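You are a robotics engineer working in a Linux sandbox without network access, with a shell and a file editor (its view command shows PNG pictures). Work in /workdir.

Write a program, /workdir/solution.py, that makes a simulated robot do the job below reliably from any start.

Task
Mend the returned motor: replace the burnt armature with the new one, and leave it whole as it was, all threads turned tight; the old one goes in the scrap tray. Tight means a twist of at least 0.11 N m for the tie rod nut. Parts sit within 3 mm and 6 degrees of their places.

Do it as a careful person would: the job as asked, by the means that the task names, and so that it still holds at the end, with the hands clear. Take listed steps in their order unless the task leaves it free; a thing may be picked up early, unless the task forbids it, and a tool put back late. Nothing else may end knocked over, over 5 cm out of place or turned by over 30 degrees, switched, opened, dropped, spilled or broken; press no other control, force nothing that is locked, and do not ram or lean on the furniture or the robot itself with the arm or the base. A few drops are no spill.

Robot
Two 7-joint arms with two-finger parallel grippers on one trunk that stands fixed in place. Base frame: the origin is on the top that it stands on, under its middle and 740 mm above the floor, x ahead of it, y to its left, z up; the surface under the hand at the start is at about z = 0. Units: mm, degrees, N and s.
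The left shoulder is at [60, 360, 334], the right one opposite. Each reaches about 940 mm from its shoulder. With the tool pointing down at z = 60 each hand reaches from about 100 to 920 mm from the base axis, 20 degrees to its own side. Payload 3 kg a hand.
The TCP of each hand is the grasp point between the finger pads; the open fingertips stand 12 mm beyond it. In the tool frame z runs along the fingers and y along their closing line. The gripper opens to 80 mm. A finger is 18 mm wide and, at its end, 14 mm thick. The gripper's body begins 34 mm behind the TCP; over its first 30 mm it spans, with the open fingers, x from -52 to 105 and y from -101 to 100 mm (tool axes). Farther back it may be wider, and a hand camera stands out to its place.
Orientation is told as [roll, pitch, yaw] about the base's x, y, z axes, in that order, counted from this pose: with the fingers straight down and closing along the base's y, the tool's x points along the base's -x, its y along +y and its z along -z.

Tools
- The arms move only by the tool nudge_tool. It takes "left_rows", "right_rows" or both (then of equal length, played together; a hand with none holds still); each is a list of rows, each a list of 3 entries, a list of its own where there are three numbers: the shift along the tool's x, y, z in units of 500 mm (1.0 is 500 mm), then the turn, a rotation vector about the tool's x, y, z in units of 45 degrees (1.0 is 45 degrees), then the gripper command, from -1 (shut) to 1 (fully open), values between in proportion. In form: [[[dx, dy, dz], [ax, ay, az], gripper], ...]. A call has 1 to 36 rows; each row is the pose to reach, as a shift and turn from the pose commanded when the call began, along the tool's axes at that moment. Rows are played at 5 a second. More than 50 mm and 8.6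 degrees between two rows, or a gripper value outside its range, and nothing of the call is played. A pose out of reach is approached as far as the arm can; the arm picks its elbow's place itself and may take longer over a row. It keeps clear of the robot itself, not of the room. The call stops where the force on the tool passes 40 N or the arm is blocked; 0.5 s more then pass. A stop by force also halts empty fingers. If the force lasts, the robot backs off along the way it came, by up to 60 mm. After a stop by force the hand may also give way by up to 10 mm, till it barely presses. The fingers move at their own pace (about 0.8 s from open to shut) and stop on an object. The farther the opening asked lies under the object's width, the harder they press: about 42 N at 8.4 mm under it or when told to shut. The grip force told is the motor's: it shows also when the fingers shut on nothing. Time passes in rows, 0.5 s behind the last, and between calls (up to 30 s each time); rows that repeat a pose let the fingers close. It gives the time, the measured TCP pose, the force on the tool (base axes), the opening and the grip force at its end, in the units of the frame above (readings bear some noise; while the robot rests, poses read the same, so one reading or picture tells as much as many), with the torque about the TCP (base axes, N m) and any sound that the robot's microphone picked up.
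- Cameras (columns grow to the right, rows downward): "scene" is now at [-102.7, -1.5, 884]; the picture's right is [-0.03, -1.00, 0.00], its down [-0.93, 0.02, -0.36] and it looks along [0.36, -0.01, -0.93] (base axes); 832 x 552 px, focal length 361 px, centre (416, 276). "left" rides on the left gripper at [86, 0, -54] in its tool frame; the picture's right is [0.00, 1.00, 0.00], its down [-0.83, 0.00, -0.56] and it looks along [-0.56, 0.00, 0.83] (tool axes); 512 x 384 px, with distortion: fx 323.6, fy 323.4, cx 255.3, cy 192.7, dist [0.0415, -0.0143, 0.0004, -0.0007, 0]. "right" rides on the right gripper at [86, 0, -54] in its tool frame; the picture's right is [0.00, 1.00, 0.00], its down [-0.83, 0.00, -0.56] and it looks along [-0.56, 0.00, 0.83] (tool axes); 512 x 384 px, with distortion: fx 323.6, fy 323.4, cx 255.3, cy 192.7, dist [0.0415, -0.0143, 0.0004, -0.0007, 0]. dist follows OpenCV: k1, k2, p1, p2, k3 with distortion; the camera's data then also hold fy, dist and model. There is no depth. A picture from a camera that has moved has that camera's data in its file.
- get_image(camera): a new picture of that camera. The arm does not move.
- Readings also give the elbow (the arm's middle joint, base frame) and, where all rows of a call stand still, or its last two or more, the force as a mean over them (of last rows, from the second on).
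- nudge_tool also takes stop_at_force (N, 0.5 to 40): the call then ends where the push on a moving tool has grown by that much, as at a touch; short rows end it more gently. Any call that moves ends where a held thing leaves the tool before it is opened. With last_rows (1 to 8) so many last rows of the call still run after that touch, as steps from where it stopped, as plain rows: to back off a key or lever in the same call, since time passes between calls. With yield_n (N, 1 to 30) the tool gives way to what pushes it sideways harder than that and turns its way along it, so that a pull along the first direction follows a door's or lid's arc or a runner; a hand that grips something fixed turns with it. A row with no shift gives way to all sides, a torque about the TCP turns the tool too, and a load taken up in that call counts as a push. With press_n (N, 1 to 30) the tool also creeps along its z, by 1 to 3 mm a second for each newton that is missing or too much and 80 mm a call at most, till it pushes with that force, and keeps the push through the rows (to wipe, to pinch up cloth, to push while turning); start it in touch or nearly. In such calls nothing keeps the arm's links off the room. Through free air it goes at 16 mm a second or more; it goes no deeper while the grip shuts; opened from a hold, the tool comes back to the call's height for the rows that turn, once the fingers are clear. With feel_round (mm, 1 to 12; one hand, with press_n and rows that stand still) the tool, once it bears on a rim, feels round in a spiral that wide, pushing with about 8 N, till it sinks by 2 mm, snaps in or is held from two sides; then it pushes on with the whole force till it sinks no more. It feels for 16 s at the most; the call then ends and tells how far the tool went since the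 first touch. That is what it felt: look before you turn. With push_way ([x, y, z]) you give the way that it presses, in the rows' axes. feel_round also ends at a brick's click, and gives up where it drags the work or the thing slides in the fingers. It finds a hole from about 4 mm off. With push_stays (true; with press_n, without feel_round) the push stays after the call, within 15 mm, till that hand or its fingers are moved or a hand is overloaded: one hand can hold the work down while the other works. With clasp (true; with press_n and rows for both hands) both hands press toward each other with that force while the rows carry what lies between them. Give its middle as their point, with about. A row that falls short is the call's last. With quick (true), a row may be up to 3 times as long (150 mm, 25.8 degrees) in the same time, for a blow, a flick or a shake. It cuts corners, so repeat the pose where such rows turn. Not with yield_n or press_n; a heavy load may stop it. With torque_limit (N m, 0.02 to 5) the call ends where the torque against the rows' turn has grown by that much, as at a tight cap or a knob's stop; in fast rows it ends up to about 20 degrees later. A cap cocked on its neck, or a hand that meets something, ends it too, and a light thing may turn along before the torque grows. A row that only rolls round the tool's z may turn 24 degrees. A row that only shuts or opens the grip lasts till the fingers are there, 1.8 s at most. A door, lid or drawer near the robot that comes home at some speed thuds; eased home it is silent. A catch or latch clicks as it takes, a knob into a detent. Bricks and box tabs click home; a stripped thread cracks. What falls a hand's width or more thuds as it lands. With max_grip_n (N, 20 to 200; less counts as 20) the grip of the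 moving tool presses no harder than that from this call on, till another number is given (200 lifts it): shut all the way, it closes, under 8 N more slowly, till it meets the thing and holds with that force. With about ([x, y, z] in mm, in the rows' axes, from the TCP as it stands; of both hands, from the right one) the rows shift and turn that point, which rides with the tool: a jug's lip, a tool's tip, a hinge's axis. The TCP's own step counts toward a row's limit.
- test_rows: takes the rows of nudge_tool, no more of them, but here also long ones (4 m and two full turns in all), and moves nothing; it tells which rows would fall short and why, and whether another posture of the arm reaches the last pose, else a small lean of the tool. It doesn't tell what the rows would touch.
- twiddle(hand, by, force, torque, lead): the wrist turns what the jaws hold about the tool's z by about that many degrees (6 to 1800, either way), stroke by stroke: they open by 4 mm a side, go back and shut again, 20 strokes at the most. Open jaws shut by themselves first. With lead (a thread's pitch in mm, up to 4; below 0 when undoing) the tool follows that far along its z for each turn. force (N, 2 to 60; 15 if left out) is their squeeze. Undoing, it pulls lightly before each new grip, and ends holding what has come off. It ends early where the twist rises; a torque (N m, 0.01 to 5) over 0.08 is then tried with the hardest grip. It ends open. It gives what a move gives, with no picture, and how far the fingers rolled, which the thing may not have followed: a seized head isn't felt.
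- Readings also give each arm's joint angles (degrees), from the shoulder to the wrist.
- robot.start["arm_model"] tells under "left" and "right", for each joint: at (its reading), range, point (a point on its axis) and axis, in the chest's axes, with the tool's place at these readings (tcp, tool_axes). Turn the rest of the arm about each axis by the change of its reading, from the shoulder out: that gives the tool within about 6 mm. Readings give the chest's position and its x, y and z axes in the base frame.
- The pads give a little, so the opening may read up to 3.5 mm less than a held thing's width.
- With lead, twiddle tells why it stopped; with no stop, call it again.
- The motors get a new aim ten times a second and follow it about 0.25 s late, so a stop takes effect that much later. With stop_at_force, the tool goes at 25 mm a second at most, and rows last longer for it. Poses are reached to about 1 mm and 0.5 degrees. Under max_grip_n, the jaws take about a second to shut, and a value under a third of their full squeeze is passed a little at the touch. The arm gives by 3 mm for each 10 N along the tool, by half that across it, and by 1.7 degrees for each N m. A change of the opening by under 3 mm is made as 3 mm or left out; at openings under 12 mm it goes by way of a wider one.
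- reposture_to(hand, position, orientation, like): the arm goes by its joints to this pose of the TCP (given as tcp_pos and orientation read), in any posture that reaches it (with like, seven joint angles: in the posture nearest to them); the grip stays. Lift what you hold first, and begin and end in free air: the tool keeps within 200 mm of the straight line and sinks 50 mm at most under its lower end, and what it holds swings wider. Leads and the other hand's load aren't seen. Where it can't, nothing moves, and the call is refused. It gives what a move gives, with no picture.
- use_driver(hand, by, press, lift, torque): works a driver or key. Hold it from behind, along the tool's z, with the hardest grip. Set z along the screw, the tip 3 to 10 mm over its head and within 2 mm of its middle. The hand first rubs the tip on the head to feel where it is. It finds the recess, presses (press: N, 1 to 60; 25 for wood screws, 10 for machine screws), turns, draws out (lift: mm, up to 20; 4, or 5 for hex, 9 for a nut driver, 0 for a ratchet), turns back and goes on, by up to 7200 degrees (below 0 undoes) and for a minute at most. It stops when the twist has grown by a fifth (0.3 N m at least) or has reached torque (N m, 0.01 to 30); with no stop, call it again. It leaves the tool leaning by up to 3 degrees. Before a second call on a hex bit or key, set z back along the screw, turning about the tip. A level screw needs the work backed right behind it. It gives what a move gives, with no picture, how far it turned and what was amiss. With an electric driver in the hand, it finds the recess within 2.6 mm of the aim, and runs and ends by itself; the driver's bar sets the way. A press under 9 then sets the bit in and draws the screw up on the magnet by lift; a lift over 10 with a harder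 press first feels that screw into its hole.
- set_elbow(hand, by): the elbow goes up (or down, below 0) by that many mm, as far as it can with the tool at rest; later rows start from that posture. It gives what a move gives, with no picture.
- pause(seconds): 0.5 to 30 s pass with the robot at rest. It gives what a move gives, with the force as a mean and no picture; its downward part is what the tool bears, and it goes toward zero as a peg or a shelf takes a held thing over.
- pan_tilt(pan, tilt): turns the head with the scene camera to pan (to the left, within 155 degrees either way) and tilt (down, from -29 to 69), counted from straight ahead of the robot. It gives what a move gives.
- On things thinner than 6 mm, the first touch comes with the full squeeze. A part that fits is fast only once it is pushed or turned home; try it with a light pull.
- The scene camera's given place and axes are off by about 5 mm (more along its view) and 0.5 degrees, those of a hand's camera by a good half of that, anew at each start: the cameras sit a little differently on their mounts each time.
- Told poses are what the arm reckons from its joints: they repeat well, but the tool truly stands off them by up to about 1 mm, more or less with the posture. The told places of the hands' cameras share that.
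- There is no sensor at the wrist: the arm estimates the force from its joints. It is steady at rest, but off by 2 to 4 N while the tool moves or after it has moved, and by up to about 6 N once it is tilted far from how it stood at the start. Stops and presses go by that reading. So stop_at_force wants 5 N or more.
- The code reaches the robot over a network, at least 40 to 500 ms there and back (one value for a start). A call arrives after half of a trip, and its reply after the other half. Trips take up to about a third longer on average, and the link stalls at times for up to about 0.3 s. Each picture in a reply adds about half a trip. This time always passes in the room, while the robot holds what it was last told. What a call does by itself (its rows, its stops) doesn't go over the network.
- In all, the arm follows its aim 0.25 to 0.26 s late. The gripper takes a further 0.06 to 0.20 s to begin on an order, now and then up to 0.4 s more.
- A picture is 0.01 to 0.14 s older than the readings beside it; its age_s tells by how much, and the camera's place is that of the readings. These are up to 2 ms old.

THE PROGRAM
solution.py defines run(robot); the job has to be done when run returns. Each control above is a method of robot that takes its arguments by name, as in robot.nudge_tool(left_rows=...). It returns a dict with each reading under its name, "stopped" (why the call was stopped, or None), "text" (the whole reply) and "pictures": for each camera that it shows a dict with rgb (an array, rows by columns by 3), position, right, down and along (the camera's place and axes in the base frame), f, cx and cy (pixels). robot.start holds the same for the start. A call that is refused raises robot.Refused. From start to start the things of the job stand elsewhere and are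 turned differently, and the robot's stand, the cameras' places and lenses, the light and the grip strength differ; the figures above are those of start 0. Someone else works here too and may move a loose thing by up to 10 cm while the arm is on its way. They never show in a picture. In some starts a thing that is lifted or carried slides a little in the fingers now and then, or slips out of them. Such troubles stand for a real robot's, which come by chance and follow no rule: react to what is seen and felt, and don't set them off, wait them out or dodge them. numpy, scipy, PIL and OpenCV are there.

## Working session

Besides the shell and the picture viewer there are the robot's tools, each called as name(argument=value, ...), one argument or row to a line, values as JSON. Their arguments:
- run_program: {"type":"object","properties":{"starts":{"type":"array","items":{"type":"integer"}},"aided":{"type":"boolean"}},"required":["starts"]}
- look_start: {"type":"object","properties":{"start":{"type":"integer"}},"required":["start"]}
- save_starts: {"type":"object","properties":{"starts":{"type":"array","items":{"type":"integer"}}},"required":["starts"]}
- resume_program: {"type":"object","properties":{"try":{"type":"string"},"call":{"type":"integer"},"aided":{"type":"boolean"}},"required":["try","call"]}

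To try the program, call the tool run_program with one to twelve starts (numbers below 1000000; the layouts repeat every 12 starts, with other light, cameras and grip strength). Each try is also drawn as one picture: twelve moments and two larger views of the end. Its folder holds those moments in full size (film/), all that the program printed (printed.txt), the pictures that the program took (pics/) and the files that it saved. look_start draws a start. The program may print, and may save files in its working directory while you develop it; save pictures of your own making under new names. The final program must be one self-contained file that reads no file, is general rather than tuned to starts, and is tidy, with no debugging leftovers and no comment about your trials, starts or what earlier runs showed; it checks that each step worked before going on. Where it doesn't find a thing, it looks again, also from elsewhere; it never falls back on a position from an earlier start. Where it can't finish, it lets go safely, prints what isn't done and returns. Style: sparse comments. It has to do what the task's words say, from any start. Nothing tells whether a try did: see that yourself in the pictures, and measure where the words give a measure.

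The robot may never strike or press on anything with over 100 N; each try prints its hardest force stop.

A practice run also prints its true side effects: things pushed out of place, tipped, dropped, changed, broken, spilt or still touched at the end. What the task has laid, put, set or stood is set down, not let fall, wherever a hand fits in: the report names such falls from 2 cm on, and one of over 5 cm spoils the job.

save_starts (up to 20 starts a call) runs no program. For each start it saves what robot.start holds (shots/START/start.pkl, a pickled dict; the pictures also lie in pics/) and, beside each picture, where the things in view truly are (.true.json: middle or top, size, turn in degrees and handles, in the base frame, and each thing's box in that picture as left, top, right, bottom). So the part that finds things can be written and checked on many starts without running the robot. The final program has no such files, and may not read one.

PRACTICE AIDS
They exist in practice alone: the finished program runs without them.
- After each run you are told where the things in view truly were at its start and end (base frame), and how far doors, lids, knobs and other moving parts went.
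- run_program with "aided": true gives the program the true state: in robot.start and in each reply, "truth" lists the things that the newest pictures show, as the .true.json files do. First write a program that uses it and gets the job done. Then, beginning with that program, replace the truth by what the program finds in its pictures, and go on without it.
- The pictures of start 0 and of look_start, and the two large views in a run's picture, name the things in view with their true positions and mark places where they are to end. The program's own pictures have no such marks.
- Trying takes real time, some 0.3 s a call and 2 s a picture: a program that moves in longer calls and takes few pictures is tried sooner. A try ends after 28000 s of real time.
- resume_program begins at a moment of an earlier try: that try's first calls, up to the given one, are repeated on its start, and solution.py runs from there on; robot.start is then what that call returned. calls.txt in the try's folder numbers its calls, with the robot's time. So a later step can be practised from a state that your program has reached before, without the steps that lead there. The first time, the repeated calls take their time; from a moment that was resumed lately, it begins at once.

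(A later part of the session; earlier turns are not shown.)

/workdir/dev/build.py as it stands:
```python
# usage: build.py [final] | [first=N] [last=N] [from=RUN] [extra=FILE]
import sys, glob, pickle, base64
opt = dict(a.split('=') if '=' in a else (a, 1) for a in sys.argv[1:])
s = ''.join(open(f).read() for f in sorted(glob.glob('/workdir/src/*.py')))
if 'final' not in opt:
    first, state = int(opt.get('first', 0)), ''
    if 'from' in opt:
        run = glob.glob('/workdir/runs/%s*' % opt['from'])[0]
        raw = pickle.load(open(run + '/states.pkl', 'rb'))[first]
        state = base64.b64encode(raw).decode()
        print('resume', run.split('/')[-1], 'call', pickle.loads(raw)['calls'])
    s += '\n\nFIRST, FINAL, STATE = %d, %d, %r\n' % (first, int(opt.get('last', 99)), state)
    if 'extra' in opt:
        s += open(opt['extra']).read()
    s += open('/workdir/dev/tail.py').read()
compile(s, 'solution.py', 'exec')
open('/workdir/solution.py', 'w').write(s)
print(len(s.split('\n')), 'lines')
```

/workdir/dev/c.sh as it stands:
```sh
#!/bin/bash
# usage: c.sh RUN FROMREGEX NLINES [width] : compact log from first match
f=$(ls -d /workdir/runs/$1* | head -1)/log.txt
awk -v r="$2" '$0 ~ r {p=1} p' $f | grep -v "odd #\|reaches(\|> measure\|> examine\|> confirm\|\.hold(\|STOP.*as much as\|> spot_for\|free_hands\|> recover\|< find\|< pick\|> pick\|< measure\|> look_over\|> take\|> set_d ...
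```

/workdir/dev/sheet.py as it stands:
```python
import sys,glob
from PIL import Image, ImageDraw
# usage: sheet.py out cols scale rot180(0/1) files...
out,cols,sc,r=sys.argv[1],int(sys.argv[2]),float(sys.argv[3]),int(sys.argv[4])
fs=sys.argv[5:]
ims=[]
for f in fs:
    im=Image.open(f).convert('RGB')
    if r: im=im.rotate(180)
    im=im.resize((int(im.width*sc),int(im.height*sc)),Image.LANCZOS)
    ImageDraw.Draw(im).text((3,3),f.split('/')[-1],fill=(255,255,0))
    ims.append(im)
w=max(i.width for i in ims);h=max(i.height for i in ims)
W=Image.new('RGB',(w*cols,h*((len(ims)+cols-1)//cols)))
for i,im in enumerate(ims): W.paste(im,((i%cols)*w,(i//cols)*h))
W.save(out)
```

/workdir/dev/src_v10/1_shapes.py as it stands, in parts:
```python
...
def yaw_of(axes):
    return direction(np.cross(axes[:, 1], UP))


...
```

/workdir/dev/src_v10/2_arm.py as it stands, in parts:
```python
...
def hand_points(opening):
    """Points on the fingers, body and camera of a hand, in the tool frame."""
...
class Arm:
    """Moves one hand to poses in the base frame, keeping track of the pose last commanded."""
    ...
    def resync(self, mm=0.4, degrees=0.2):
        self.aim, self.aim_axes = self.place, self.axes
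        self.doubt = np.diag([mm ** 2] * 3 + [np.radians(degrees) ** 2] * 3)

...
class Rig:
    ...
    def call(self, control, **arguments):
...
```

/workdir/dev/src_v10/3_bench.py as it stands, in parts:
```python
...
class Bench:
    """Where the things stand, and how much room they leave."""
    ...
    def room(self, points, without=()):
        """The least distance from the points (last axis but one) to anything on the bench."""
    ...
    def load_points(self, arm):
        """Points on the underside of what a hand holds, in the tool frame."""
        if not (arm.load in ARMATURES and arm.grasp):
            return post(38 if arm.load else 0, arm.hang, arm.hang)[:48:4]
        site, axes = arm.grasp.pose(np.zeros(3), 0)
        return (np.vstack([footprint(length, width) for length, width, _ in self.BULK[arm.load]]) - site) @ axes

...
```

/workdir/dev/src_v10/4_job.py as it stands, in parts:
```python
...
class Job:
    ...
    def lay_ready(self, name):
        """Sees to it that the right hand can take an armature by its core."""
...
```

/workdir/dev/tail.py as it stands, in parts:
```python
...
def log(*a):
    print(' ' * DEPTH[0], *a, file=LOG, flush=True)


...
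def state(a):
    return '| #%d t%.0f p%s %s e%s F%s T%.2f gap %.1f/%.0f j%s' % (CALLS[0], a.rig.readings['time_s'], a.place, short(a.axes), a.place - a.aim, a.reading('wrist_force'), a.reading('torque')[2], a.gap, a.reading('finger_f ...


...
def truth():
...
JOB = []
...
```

View /workdir/dev/t.png

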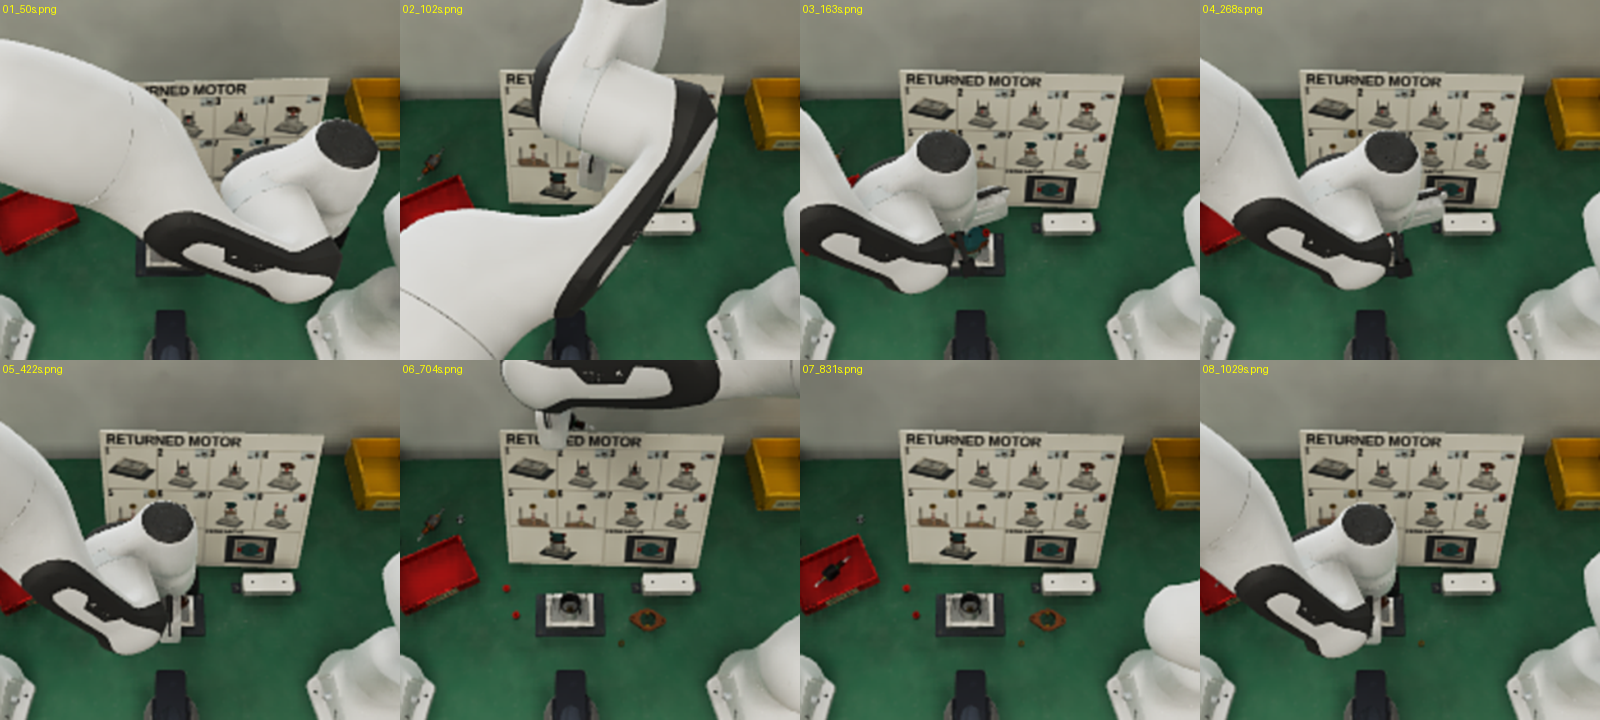

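```bash
cd /workdir && cat > dev/x_tmp.py <<'E'

_play = Arm.play
def play(self, poses, *a, **k):
    if len(poses) > 12 and not k:
        pts = np.vstack([hand_points(self.gap), JOB[0].bench.load_points(self)])
        only = Bench({'leaflet': JOB[0].things['leaflet']} if 'leaflet' in JOB[0].things else {})
        log('   PATH', ' '.join('%d,%d,%d/%d:%d' % (*p, yaw_of(x), only.room(p + pts @ x.T)) for p, x in poses[::3]))
    r = _play(self, poses, *a, **k)
    if len(poses) > 12 and not k:
        self.rig.call('get_image', camera='scene'); truth(); log('   AT', state(self))
    return r
Arm.play = play
E
python dev/build.py last=1 extra=dev/x_tmp.py
```

```text
1877 lines
```

run_program(
  starts=[192],
  aided=true,
)

```text
start 192: the program ran to its end; ended at 91 s after 61 calls; force stops 0; side effects: none; picture: runs/063_start192/film.png
truly, at the start (base frame, mm): motor housing middle [210.0, 0.0, 76.0], turned -90.0 degrees; new armature middle [131.0, -195.0, 15.0], turned -110.0 degrees; brush ring middle [210.0, 0.0, 82.0], turned -90.0 degrees; end shield middle [210.0, 0.0, 101.0], turned -90.0 degrees; tie rod nut middle [210.0, 31.0, 122.0], turned -90.0 degrees; tie rod nut middle [210.0, -31.0, 122.0], turned -90.0 degrees; scrap tray top [304.0, 300.0, 4.0], turned -63.0 degrees; returned motor leaflet middle [400.0, -90.0, 133.0], turned -89.0 degrees; parts bin middle [545.0, 520.0, 35.0], turned -90.0 degrees
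truly, at the end (base frame, mm): motor housing middle [210.0, 0.0, 76.0], turned -90.0 degrees; new armature middle [465.0, 321.0, 15.0], turned -59.0 degrees; brush ring middle [210.0, 0.0, 82.0], turned -90.0 degrees; end shield middle [210.0, 0.0, 101.0], turned -90.0 degrees; tie rod nut middle [210.0, 31.0, 122.0], turned -90.0 degrees; tie rod nut middle [210.0, -31.0, 122.0], turned -90.0 degrees; scrap tray top [304.0, 300.0, 4.0], turned -63.0 degrees; returned motor leaflet middle [400.0, -90.0, 133.0], turned -89.0 degrees
The motor is mended and the burnt armature is in the scrap tray.
```

```bash
cd /workdir; dev/c.sh 063 "STEP 1" 200 330 | grep -v "truth [^rn]\|search(\|locate(\|stand_back\|L.look\|seek\|edge_out" | head -50
```

```text
 ==== STEP 1 lay the new armature ready after call 23 t 32
 > plan_bench()
 > lay_ready(armature)
 > find(armature)
 < examine -> Fit(0.68 [128.46 -199.66 0. ] 70) 
 best_grasp(L [248] armature) -> Grasp([0. 0. 17.5] [30. 50. 190. 0. 0. 1.25]) 
 L.feel([128.46 -199.66 17.5 ]) -> False | #33 t47 p[129. -199.9 18.1] ypr[-100.1 -0.2 -0.1] gap 50/0 j[86 -3 5 -21]
 L.close_on(30 7 11.00) | #34 t48 p[129. -199.9 18.1] ypr[-100.1 -0.2 -0.1] gap 29/32 j[86 -3 5 -21]
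 > park(L)
 < spot_for -> Fit(7.52 [460. 318. 0.] 30) 
 PATH 128,-199,80/-100:31 128,-199,149/-100:31 128,-199,217/-100:31 128,-199,286/-100:31 147,-192,332/-101:46 200,-168,332/-105:86 249,-139,332/-108:125 294,-106,332/-112:120 335,-69,332/-116:92 370,-28,332/-120:92 400,14,332/-124:65 424,58,332/-128:42 443,105,332/-132:41 456,151,332/-135:37 460,198,332/-139:36 460,244,332/-143:
 truth new armature [465, 322, 50] yaw -9 tilt 90
 AT | #43 t65 p[460. 318.1 52.9] ypr[-149.8 0.1 0. ] gap 29/32 j[56 -40 47 -178]
 L.feel([460. 318. 15.5]) -> True | #44 t69 p[459.6 317.8 17.7] ypr[-149.8 0. 0. ] gap 29/32 j[47 -29 57 -186]
 L.release(50.00) | #45 t70 p[459.6 317.8 17.6] ypr[-149.8 0. 0. ] gap 50/0 j[47 -29 57 -186]
 > find(armature)
 truth new armature [465, 321, 15] yaw -59 tilt 90
 PATH 460,317,86/-133:31 460,317,86/-109:27 460,317,86/-86:35 460,317,86/-62:27 460,317,86/-39:37 460,317,86/-15:64 460,317,86/7:76 460,317,86/31:44
 AT | #52 t79 p[460.1 317.7 85.6] ypr[39. -0.1 -0.2] gap 50/0 j[91 -73 69 -2]
 < examine -> Fit(0.53 [459.69 317.67 0. ] 30.4) 
 PATH 460,317,109/39:37 460,317,179/39:37 460,317,250/39:37 458,252,262/15:32 446,186,275/-7:28 423,122,287/-30:35 389,60,300/-54:56 344,4,313/-77:73 290,-45,325/-100:122
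 AT | #56 t85 p[268.6 -59.2 330.4] ypr[-108.6 -0.1 0.2] gap 50/0 j[160 -111 48 -81]
 L.reposture([270. -60. 330.]) | #57 t90 p[270.3 -59.8 330.2] ypr[-108.3 0.2 0.1] gap 50/0 j[62 1 0 -45]
 < spot_for -> Fit(4.58 [184. -138. 0.] 210) 
 < spot_for -> Fit(-1.99 [376. 450. 0.] 0) 
 ==== END calls 61 t 89.6
```

```bash
cd /workdir && awk '$2>48 && $2<112 && $4!="test_rows"' runs/062_start192/calls.txt | tr '\n' ';'; sed -n 1,40p dev/kin.py
```

```text
43 49.6 s nudge_tool;44 49.7 s get_image;47 51.0 s nudge_tool;48 51.0 s get_image;51 52.5 s nudge_tool;53 55.4 s nudge_tool;54 55.5 s get_image;55 60.8 s nudge_tool;56 61.9 s nudge_tool;57 63.7 s nudge_tool;63 72.7 s nudge_tool;64 79.3 s nudge_tool;65 83.6 s nudge_tool;66 84.8 s nudge_tool;67 86.4 s nudge_tool;69 90.3 s nudge_tool;70 90.3 s get_image;72 96.0 s nudge_tool;73 96.0 s get_image;75 102.2 s nudge_tool;76 106.5 s reposture_to;82 109.8 s nudge_tool;83 110.8 s nudge_tool;import numpy as np, pickle
from scipy.spatial.transform import Rotation as Rot
class Kin:
    def __init__(s, start, side):
        m = start['arm_model'][side]; c = np.array(start['chest position'])
        s.at = np.radians(m['at']); s.lim = np.radians(m['range'])
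        s.pt = np.array(m['point']) + c; s.ax = np.array(m['axis']); s.ax /= np.linalg.norm(s.ax, axis=1)[:, None]
        s.tcp = np.array(m['tcp']) + c; s.R = np.array(m['tool_axes']).T
    def fk(s, q):
        R, t = np.eye(3), np.zeros(3); P, A = [], []
        for i in range(7):
            P.append(R @ s.pt[i] + t); A.append(R @ s.ax[i])
            x, y, z = s.ax[i]; K = np.array([[0, -z, y], [z, 0, -x], [-y, x, 0]]); d = q[i] - s.at[i]
            Q = np.eye(3) + np.sin(d) * K + (1 - np.cos(d)) * K @ K
            t = t + R @ (s.pt[i] - Q @ s.pt[i]); R = R @ Q
        return R @ s.tcp + t, R @ s.R, np.array(P), np.array(A)
    def ik(s, p, R, q, it=60):
        q = np.array(q, float); mid = s.lim.mean(1); half = (s.lim[:, 1] - s.lim[:, 0]) / 2
        for k in range(it):
            x, S, P, A = s.fk(q)
            e = np.r_[(p - x) / 300, Rot.from_matrix(R @ S.T).as_rotvec()]
            J = np.vstack([np.cross(A, x - P).T / 300, A.T])
            Ji = J.T @ np.linalg.inv(J @ J.T + 1e-3 * np.eye(6))
            u = (q - mid) / half
            d = Ji @ e + (np.eye(7) - Ji @ J) @ (-0.15 * u ** 5 - 0.02 * u) * (k < it - 10)
            d *= min(1, 0.3 / (np.abs(d).max() + 1e-9))
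            q = np.clip(q + d, s.lim[:, 0], s.lim[:, 1])
        return q, np.linalg.norm(e) * 300
    def margin(s, q): return np.degrees(np.minimum(q - s.lim[:, 0], s.lim[:, 1] - q))
```

```bash
cd /workdir && cat > solution.py <<'E'
def run(robot):
    r = robot.get_image(camera='scene')
    print([(t['name'], t.get('centre'), t.get('yaw')) for t in r['truth'] if 'leaf' in t['name'] or 'new' in t['name']], r['left_tcp_pos'], r['left_orientation'], r['left_joint angles'], r['left_elbow'])
E
```

```text
(no output)
```

resume_program(
  try="062_start192",
  call=57,
  aided=true,
)

```text
start 192: the program crashed; ended at 64 s after 1 calls; force stops 0; side effects: rm armature is still touched; picture: runs/064_start192/film.png
truly, at the start (base frame, mm): motor housing middle [210.0, 0.0, 76.0], turned -90.0 degrees; new armature middle [131.0, -195.0, 15.0], turned -110.0 degrees; brush ring middle [210.0, 0.0, 82.0], turned -90.0 degrees; end shield middle [210.0, 0.0, 101.0], turned -90.0 degrees; tie rod nut middle [210.0, 31.0, 122.0], turned -90.0 degrees; tie rod nut middle [210.0, -31.0, 122.0], turned -90.0 degrees; scrap tray top [304.0, 300.0, 4.0], turned -63.0 degrees; returned motor leaflet middle [400.0, -90.0, 133.0], turned -89.0 degrees; parts bin middle [545.0, 520.0, 35.0], turned -90.0 degrees
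truly, at the end (base frame, mm): new armature middle [127.0, -255.0, 41.0], turned -31.0 degrees; returned motor leaflet middle [400.0, -90.0, 133.0], turned -89.0 degrees
Traceback (most recent call last):
  File "solution.py", line 3, in run
    print([(t['name'], t.get('centre'), t.get('yaw')) for t in r['truth'] if 'leaf' in t['name'] or 'new' in t['name']], r['left_tcp_pos'], r['left_orientation'], r['left_joint angles'], r['left_elbow'])
                                                                                                                         ~^^^^^^^^^^^^^^^^
KeyError: 'left_tcp_pos'
```

resume_program(
  try="062_start192",
  call=64,
  aided=true,
)

```text
start 192: the program crashed; ended at 79 s after 1 calls; force stops 0; side effects: rm armature is still touched; picture: runs/065_start192/film.png
truly, at the start (base frame, mm): motor housing middle [210.0, 0.0, 76.0], turned -90.0 degrees; new armature middle [131.0, -195.0, 15.0], turned -110.0 degrees; brush ring middle [210.0, 0.0, 82.0], turned -90.0 degrees; end shield middle [210.0, 0.0, 101.0], turned -90.0 degrees; tie rod nut middle [210.0, 31.0, 122.0], turned -90.0 degrees; tie rod nut middle [210.0, -31.0, 122.0], turned -90.0 degrees; scrap tray top [304.0, 300.0, 4.0], turned -63.0 degrees; returned motor leaflet middle [400.0, -90.0, 133.0], turned -89.0 degrees; parts bin middle [545.0, 520.0, 35.0], turned -90.0 degrees
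truly, at the end (base frame, mm): motor housing middle [210.0, 0.0, 76.0], turned -90.0 degrees; new armature middle [427.0, 324.0, 28.0], turned 32.0 degrees; brush ring middle [210.0, 0.0, 82.0], turned -90.0 degrees; end shield middle [210.0, 0.0, 101.0], turned -90.0 degrees; tie rod nut middle [210.0, 31.0, 122.0], turned -90.0 degrees; tie rod nut middle [210.0, -31.0, 122.0], turned -90.0 degrees; scrap tray top [304.0, 300.0, 4.0], turned -63.0 degrees; scrap tray middle [304.0, 300.0, 15.0], turned -63.0 degrees; parts bin middle [545.0, 520.0, 35.0], turned -90.0 degrees; returned motor leaflet middle [419.0, -79.0, 133.0], turned -93.0 degrees
Traceback (most recent call last):
  File "solution.py", line 3, in run
    print([(t['name'], t.get('centre'), t.get('yaw')) for t in r['truth'] if 'leaf' in t['name'] or 'new' in t['name']], r['left_tcp_pos'], r['left_orientation'], r['left_joint angles'], r['left_elbow'])
                                                                                                                         ~^^^^^^^^^^^^^^^^
KeyError: 'left_tcp_pos'
```

resume_program(
  try="062_start192",
  call=72,
  aided=true,
)

```text
start 192: the program crashed; ended at 96 s after 1 calls; force stops 0; side effects: none; picture: runs/066_start192/film.png
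truly, at the start (base frame, mm): motor housing middle [210.0, 0.0, 76.0], turned -90.0 degrees; new armature middle [131.0, -195.0, 15.0], turned -110.0 degrees; brush ring middle [210.0, 0.0, 82.0], turned -90.0 degrees; end shield middle [210.0, 0.0, 101.0], turned -90.0 degrees; tie rod nut middle [210.0, 31.0, 122.0], turned -90.0 degrees; tie rod nut middle [210.0, -31.0, 122.0], turned -90.0 degrees; scrap tray top [304.0, 300.0, 4.0], turned -63.0 degrees; returned motor leaflet middle [400.0, -90.0, 133.0], turned -89.0 degrees; parts bin middle [545.0, 520.0, 35.0], turned -90.0 degrees
truly, at the end (base frame, mm): motor housing middle [210.0, 0.0, 76.0], turned -90.0 degrees; new armature middle [432.0, 321.0, 15.0], turned 60.0 degrees; brush ring middle [210.0, 0.0, 82.0], turned -90.0 degrees; end shield middle [210.0, 0.0, 101.0], turned -90.0 degrees; tie rod nut middle [210.0, 31.0, 122.0], turned -90.0 degrees; tie rod nut middle [210.0, -31.0, 122.0], turned -90.0 degrees; scrap tray top [304.0, 300.0, 4.0], turned -63.0 degrees; scrap tray middle [304.0, 300.0, 15.0], turned -63.0 degrees; returned motor leaflet middle [419.0, -79.0, 133.0], turned -93.0 degrees
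Traceback (most recent call last):
  File "solution.py", line 3, in run
    print([(t['name'], t.get('centre'), t.get('yaw')) for t in r['truth'] if 'leaf' in t['name'] or 'new' in t['name']], r['left_tcp_pos'], r['left_orientation'], r['left_joint angles'], r['left_elbow'])
                                                                                                                         ~^^^^^^^^^^^^^^^^
KeyError: 'left_tcp_pos'
```

```bash
cd /workdir && cat > dev/x_tmp.py <<'E'

_play = Arm.play
def play(self, poses, *a, **k):
    if len(poses) > 12 and not k:
        pts = np.vstack([hand_points(self.gap), JOB[0].bench.load_points(self)])
        only = Bench({'leaflet': JOB[0].things['leaflet']} if 'leaflet' in JOB[0].things else {})
        log('   PATH', ' '.join('%d,%d,%d/%d:%d' % (*p, yaw_of(x), only.room(p + pts @ x.T)) for p, x in poses[::2]))
        for i in range(0, len(poses), 6):
            r = _play(self, poses[i:i + 6], *a, **k)
            self.rig.call('get_image', camera='scene'); truth(); log('   AT', state(self))
        return r
    return _play(self, poses, *a, **k)
Arm.play = play
_pb = Job.plan_bench
def pb(self):
    self.left.resync(); self.left.grip = self.left.gap / 40 - 1
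    log(self.things['leaflet'])
    self.lay_ready('armature')
Job.plan_bench = pb
E
python dev/build.py first=1 last=1 from=063 extra=dev/x_tmp.py; awk '$2>30 && $2<50 && $4!="test_rows"' runs/062_start192/calls.txt | tr '\n' ';'
```

```text
resume 063_start192 call 23
1884 lines
20 31.6 s nudge_tool;21 31.7 s get_image;23 37.3 s nudge_tool;24 37.4 s get_image;27 39.2 s nudge_tool;29 41.3 s nudge_tool;30 41.3 s get_image;32 44.9 s nudge_tool;35 46.1 s nudge_tool;36 46.2 s get_image;39 47.7 s nudge_tool;40 47.8 s get_image;43 49.6 s nudge_tool;44 49.7 s get_image;
```

resume_program(
  try="062_start192",
  call=44,
  aided=true,
)

```text
start 192: the program ran to its end; ended at 111 s after 73 calls; force stops 0; side effects: none; picture: runs/067_start192/film.png
truly, at the start (base frame, mm): motor housing middle [210.0, 0.0, 76.0], turned -90.0 degrees; new armature middle [131.0, -195.0, 15.0], turned -110.0 degrees; brush ring middle [210.0, 0.0, 82.0], turned -90.0 degrees; end shield middle [210.0, 0.0, 101.0], turned -90.0 degrees; tie rod nut middle [210.0, 31.0, 122.0], turned -90.0 degrees; tie rod nut middle [210.0, -31.0, 122.0], turned -90.0 degrees; scrap tray top [304.0, 300.0, 4.0], turned -63.0 degrees; returned motor leaflet middle [400.0, -90.0, 133.0], turned -89.0 degrees; parts bin middle [545.0, 520.0, 35.0], turned -90.0 degrees
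truly, at the end (base frame, mm): motor housing middle [210.0, 0.0, 76.0], turned -90.0 degrees; new armature middle [433.0, 320.0, 15.0], turned 60.0 degrees; brush ring middle [210.0, 0.0, 82.0], turned -90.0 degrees; end shield middle [210.0, 0.0, 101.0], turned -90.0 degrees; tie rod nut middle [210.0, 31.0, 122.0], turned -90.0 degrees; tie rod nut middle [210.0, -31.0, 122.0], turned -90.0 degrees; scrap tray top [304.0, 300.0, 4.0], turned -63.0 degrees; scrap tray middle [304.0, 300.0, 15.0], turned -63.0 degrees; parts bin middle [545.0, 520.0, 35.0], turned -90.0 degrees; returned motor leaflet middle [419.0, -79.0, 133.0], turned -93.0 degrees
The motor is mended and the burnt armature is in the scrap tray.
```

```bash
cd /workdir; dev/c.sh 067 "STEP 1" 200 530 | grep -v "truth [^rn]\|search(\|locate(\|stand_back\|L.look\|seek\|edge_out" | head -40
```

```text
 ==== STEP 1 lay the new armature ready after call 23 t 49.7
 > plan_bench()
 Fit(score=0.4013204574584961, place=array([304.57, -91.85, 0. ]), yaw=np.float64(1.2466249465942383))
 > lay_ready(armature)
 > find(armature)
 truth new armature [135, -257, 15] yaw 2 tilt 90
 truth returned motor leaflet [400, -90, 133] yaw -89 tilt 0
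 < look_over -> (Fit(0.67 [133.85 -261.41 0. ] 92.3) None) {'armature': 'unclear'}
 < examine -> Fit(0.72 [133.73 -261.95 0. ] 92) 
 best_grasp(L [248] armature) -> Grasp([47. 0. 17.5] [5. 26.5 170. 0. 0. 12.25]) 
 L.feel([132.07 -214.98 17.5 ]) -> False | #46 t66 p[132.1 -215.3 17.4] ypr[-97.9 -0.1 -0.3] gap 26/0 j[87 -4 6 -19]
 L.close_on(5 3.50 11.00) | #47 t67 p[132. -215.3 17.4] ypr[-97.9 0. -0.3] gap 4.2/32 j[87 -4 6 -19]
 > park(L)
 < spot_for -> Fit(0.31 [436. 318. 0.] 150) 
 PATH 132,-214,80/-97:-15 132,-214,125/-97:-15 132,-214,171/-97:-15 132,-214,216/-97:-15 132,-214,262/-97:-15 132,-214,307/-97:-15 167,-197,307/-94:15 200,-178,307/-91:47 231,-157,307/-88:80 259,-135,307/-85:108 286,-111,307/-82:118 311,-85,307/-78:96 333,-58,307/-75:76 352,-31,307/-72:67 370,-3,307/-69:67 385,25,307/-66:57 397,55,307/-63:42 407,84,307/-60:29 415,114,307/-56:18 420,143,307/-53:16 424,172,307/-50:16 424,200,307/-47:16 423,228,307/-44:29 420,255,307/-41:56 415,281,307/-37:82 408,306,307/-34:92 400,330,307/-31:
 truth new armature [128, -245, 161] yaw -45 tilt 44
 AT | #55 t72 p[132.3 -214.3 193.9] ypr[-97.9 0.1 -0.2] gap 4.6/32 j[87 -4 2 -16]
 truth new armature [147, -237, 275] yaw -44 tilt 44
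 AT | #57 t73 p[150.4 -206.6 307.9] ypr[-96.4 0. -0.2] gap 4.6/32 j[84 -4 0 -16]
 truth new armature [247, -177, 274] yaw -34 tilt 44
 AT | #59 t75 p[245.7 -146.4 307.3] ypr[-86.9 0.1 0.1] gap 4.6/32 j[78 -8 0 -17]
 truth new armature [329, -102, 274] yaw -25 tilt 44
 AT | #61 t77 p[322.5 -71.6 306.9] ypr[-77.6 0.1 -0.2] gap 4.6/32 j[71 -12 -1 -18]
 truth new armature [389, -17, 275] yaw -16 tilt 44
 AT | #63 t79 p[377.6 11.2 307.9] ypr[-68.2 -0.1 -0.1] gap 4.6/32 j[65 -16 -4 -17]
 truth new armature [428, 73, 274] yaw -6 tilt 44
 truth returned motor leaflet [408, -86, 133] yaw -91 tilt 0
 AT | #65 t81 p[411.8 99.4 307.4] ypr[-58.5 -0.2 0. ] gap 4.6/31 j[57 -20 -7 -16]
 truth new armature [445, 164, 275] yaw 2 tilt 44
 truth returned motor leaflet [419, -79, 133] yaw -93 tilt 0
 AT | #67 t83 p[424.7 186.8 307.6] ypr[-48.9 0. 0.4] gap 4.6/32 j[51 -24 -12 -13]
 truth new armature [442, 249, 275] yaw 12 tilt 44
 AT | #69 t85 p[418.3 269.1 308.2] ypr[-39.6 -0.1 -0.1] gap 4.6/32 j[43 -27 -17 -11]
 truth new armature [422, 326, 274] yaw 21 tilt 44
 AT | #71 t87 p[395.5 341.5 307.2] ypr[-30.1 0.1 0. ] gap 4.6/32 j[34 -29 -21 -8]
 truth new armature [422, 325, 136] yaw 21 tilt 44
 AT | #73 t88 p[395.2 340.9 168.8] ypr[-30.2 0. 0. ] gap 4.6/32 j[36 -39 -25 -9]
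 truth new armature [427, 323, 28] yaw 32 tilt 57
 AT | #75 t90 p[394.7 341.4 53.8] ypr[-30.1 -0.3 0. ] gap 4.7/32 j[41 -28 38 -54]
 L.feel([395.3 341.5 15.5]) -> False | #76 t95 p[395.5 340.6 16.6] ypr[-30.1 -0.2 -0.1] gap 4.2/32 j[24 -8 58 -71]
```

```bash
cd /workdir; python dev/build.py final; python dev/sheet.py dev/t.png 4 0.75 0 runs/062_start202/pics/{675,680,683,702,705,708,727,730,733,739,742,745}_left.png; awk '$1>=585 && $1<=745 && $4!="test_rows" {printf "%s %s %s; ", $1,$2,substr($4,1,3)}' runs/062_start202/calls.txt
```

```text
1699 lines
586 1260.9 nud; 587 1264.8 nud; 588 1265.0 get; 590 1266.7 nud; 591 1266.9 get; 592 1267.2 get; 594 1272.9 nud; 595 1273.9 rep; 598 1275.7 nud; 600 1283.9 nud; 601 1284.8 nud; 602 1293.4 nud; 603 1296.5 nud; 604 1297.8 nud; 605 1299.7 nud; 609 1306.2 nud; 610 1310.9 nud; 611 1312.0 nud; 612 1313.7 nud; 614 1316.0 nud; 615 1316.2 get; 617 1324.8 nud; 618 1329.1 nud; 619 1329.3 get; 621 1335.9 nud; 622 1336.2 get; 623 1336.5 get; 626 1338.8 nud; 628 1345.5 nud; 629 1350.9 nud; 630 1352.2 nud; 631 1354.1 nud; 635 1358.1 nud; 636 1362.6 nud; 637 1364.1 nud; 638 1365.8 nud; 640 1372.9 nud; 641 1373.1 get; 643 1379.6 nud; 644 1379.8 get; 646 1385.7 nud; 647 1385.8 get; 648 1386.2 get; 651 1388.0 nud; 653 1396.3 nud; 654 1397.5 nud; 655 1402.8 nud; 656 1404.1 nud; 657 1406.0 nud; 661 1411.6 nud; 662 1413.9 nud; 664 1415.6 nud; 665 1415.7 get; 667 1419.1 nud; 668 1419.3 get; 670 1422.5 nud; 671 1422.7 get; 673 1426.7 nud; 674 1428.0 rep; 676 1431.5 nud; 677 1431.7 get; 679 1437.5 nud; 680 1437.7 get; 682 1443.9 nud; 683 1444.1 get; 685 1448.5 nud; 686 1449.5 rep; 688 1454.5 nud; 689 1458.6 rep; 690 1459.8 pan; 691 1460.0 get; 692 1463.0 rep; 694 1464.4 nud; 695 1468.2 rep; 696 1469.4 pan; 697 1469.6 get; 698 1472.7 rep; 699 1475.9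 rep; 701 1479.5 nud; 702 1479.7 get; 704 1485.5 nud; 705 1485.7 get; 707 1492.1 nud; 708 1492.3 get; 710 1496.8 nud; 711 1497.9 rep; 713 1502.8 nud; 714 1506.7 rep; 715 1507.9 pan; 716 1508.1 get; 717 1512.0 rep; 719 1513.4 nud; 720 1516.6 rep; 721 1517.8 pan; 722 1518.0 get; 723 1521.0 rep; 724 1524.1 rep; 726 1527.8 nud; 727 1528.0 get; 729 1534.0 nud; 730 1534.2 get; 732 1540.4 nud; 733 1540.6 get; 735 1545.0 nud; 736 1546.0 rep; 738 1551.0 nud; 739 1554.9 rep; 740 1556.1 pan; 741 1556.3 get; 742 1559.4 rep; 744 1560.8 nud; 745 1564.0 rep; 
```

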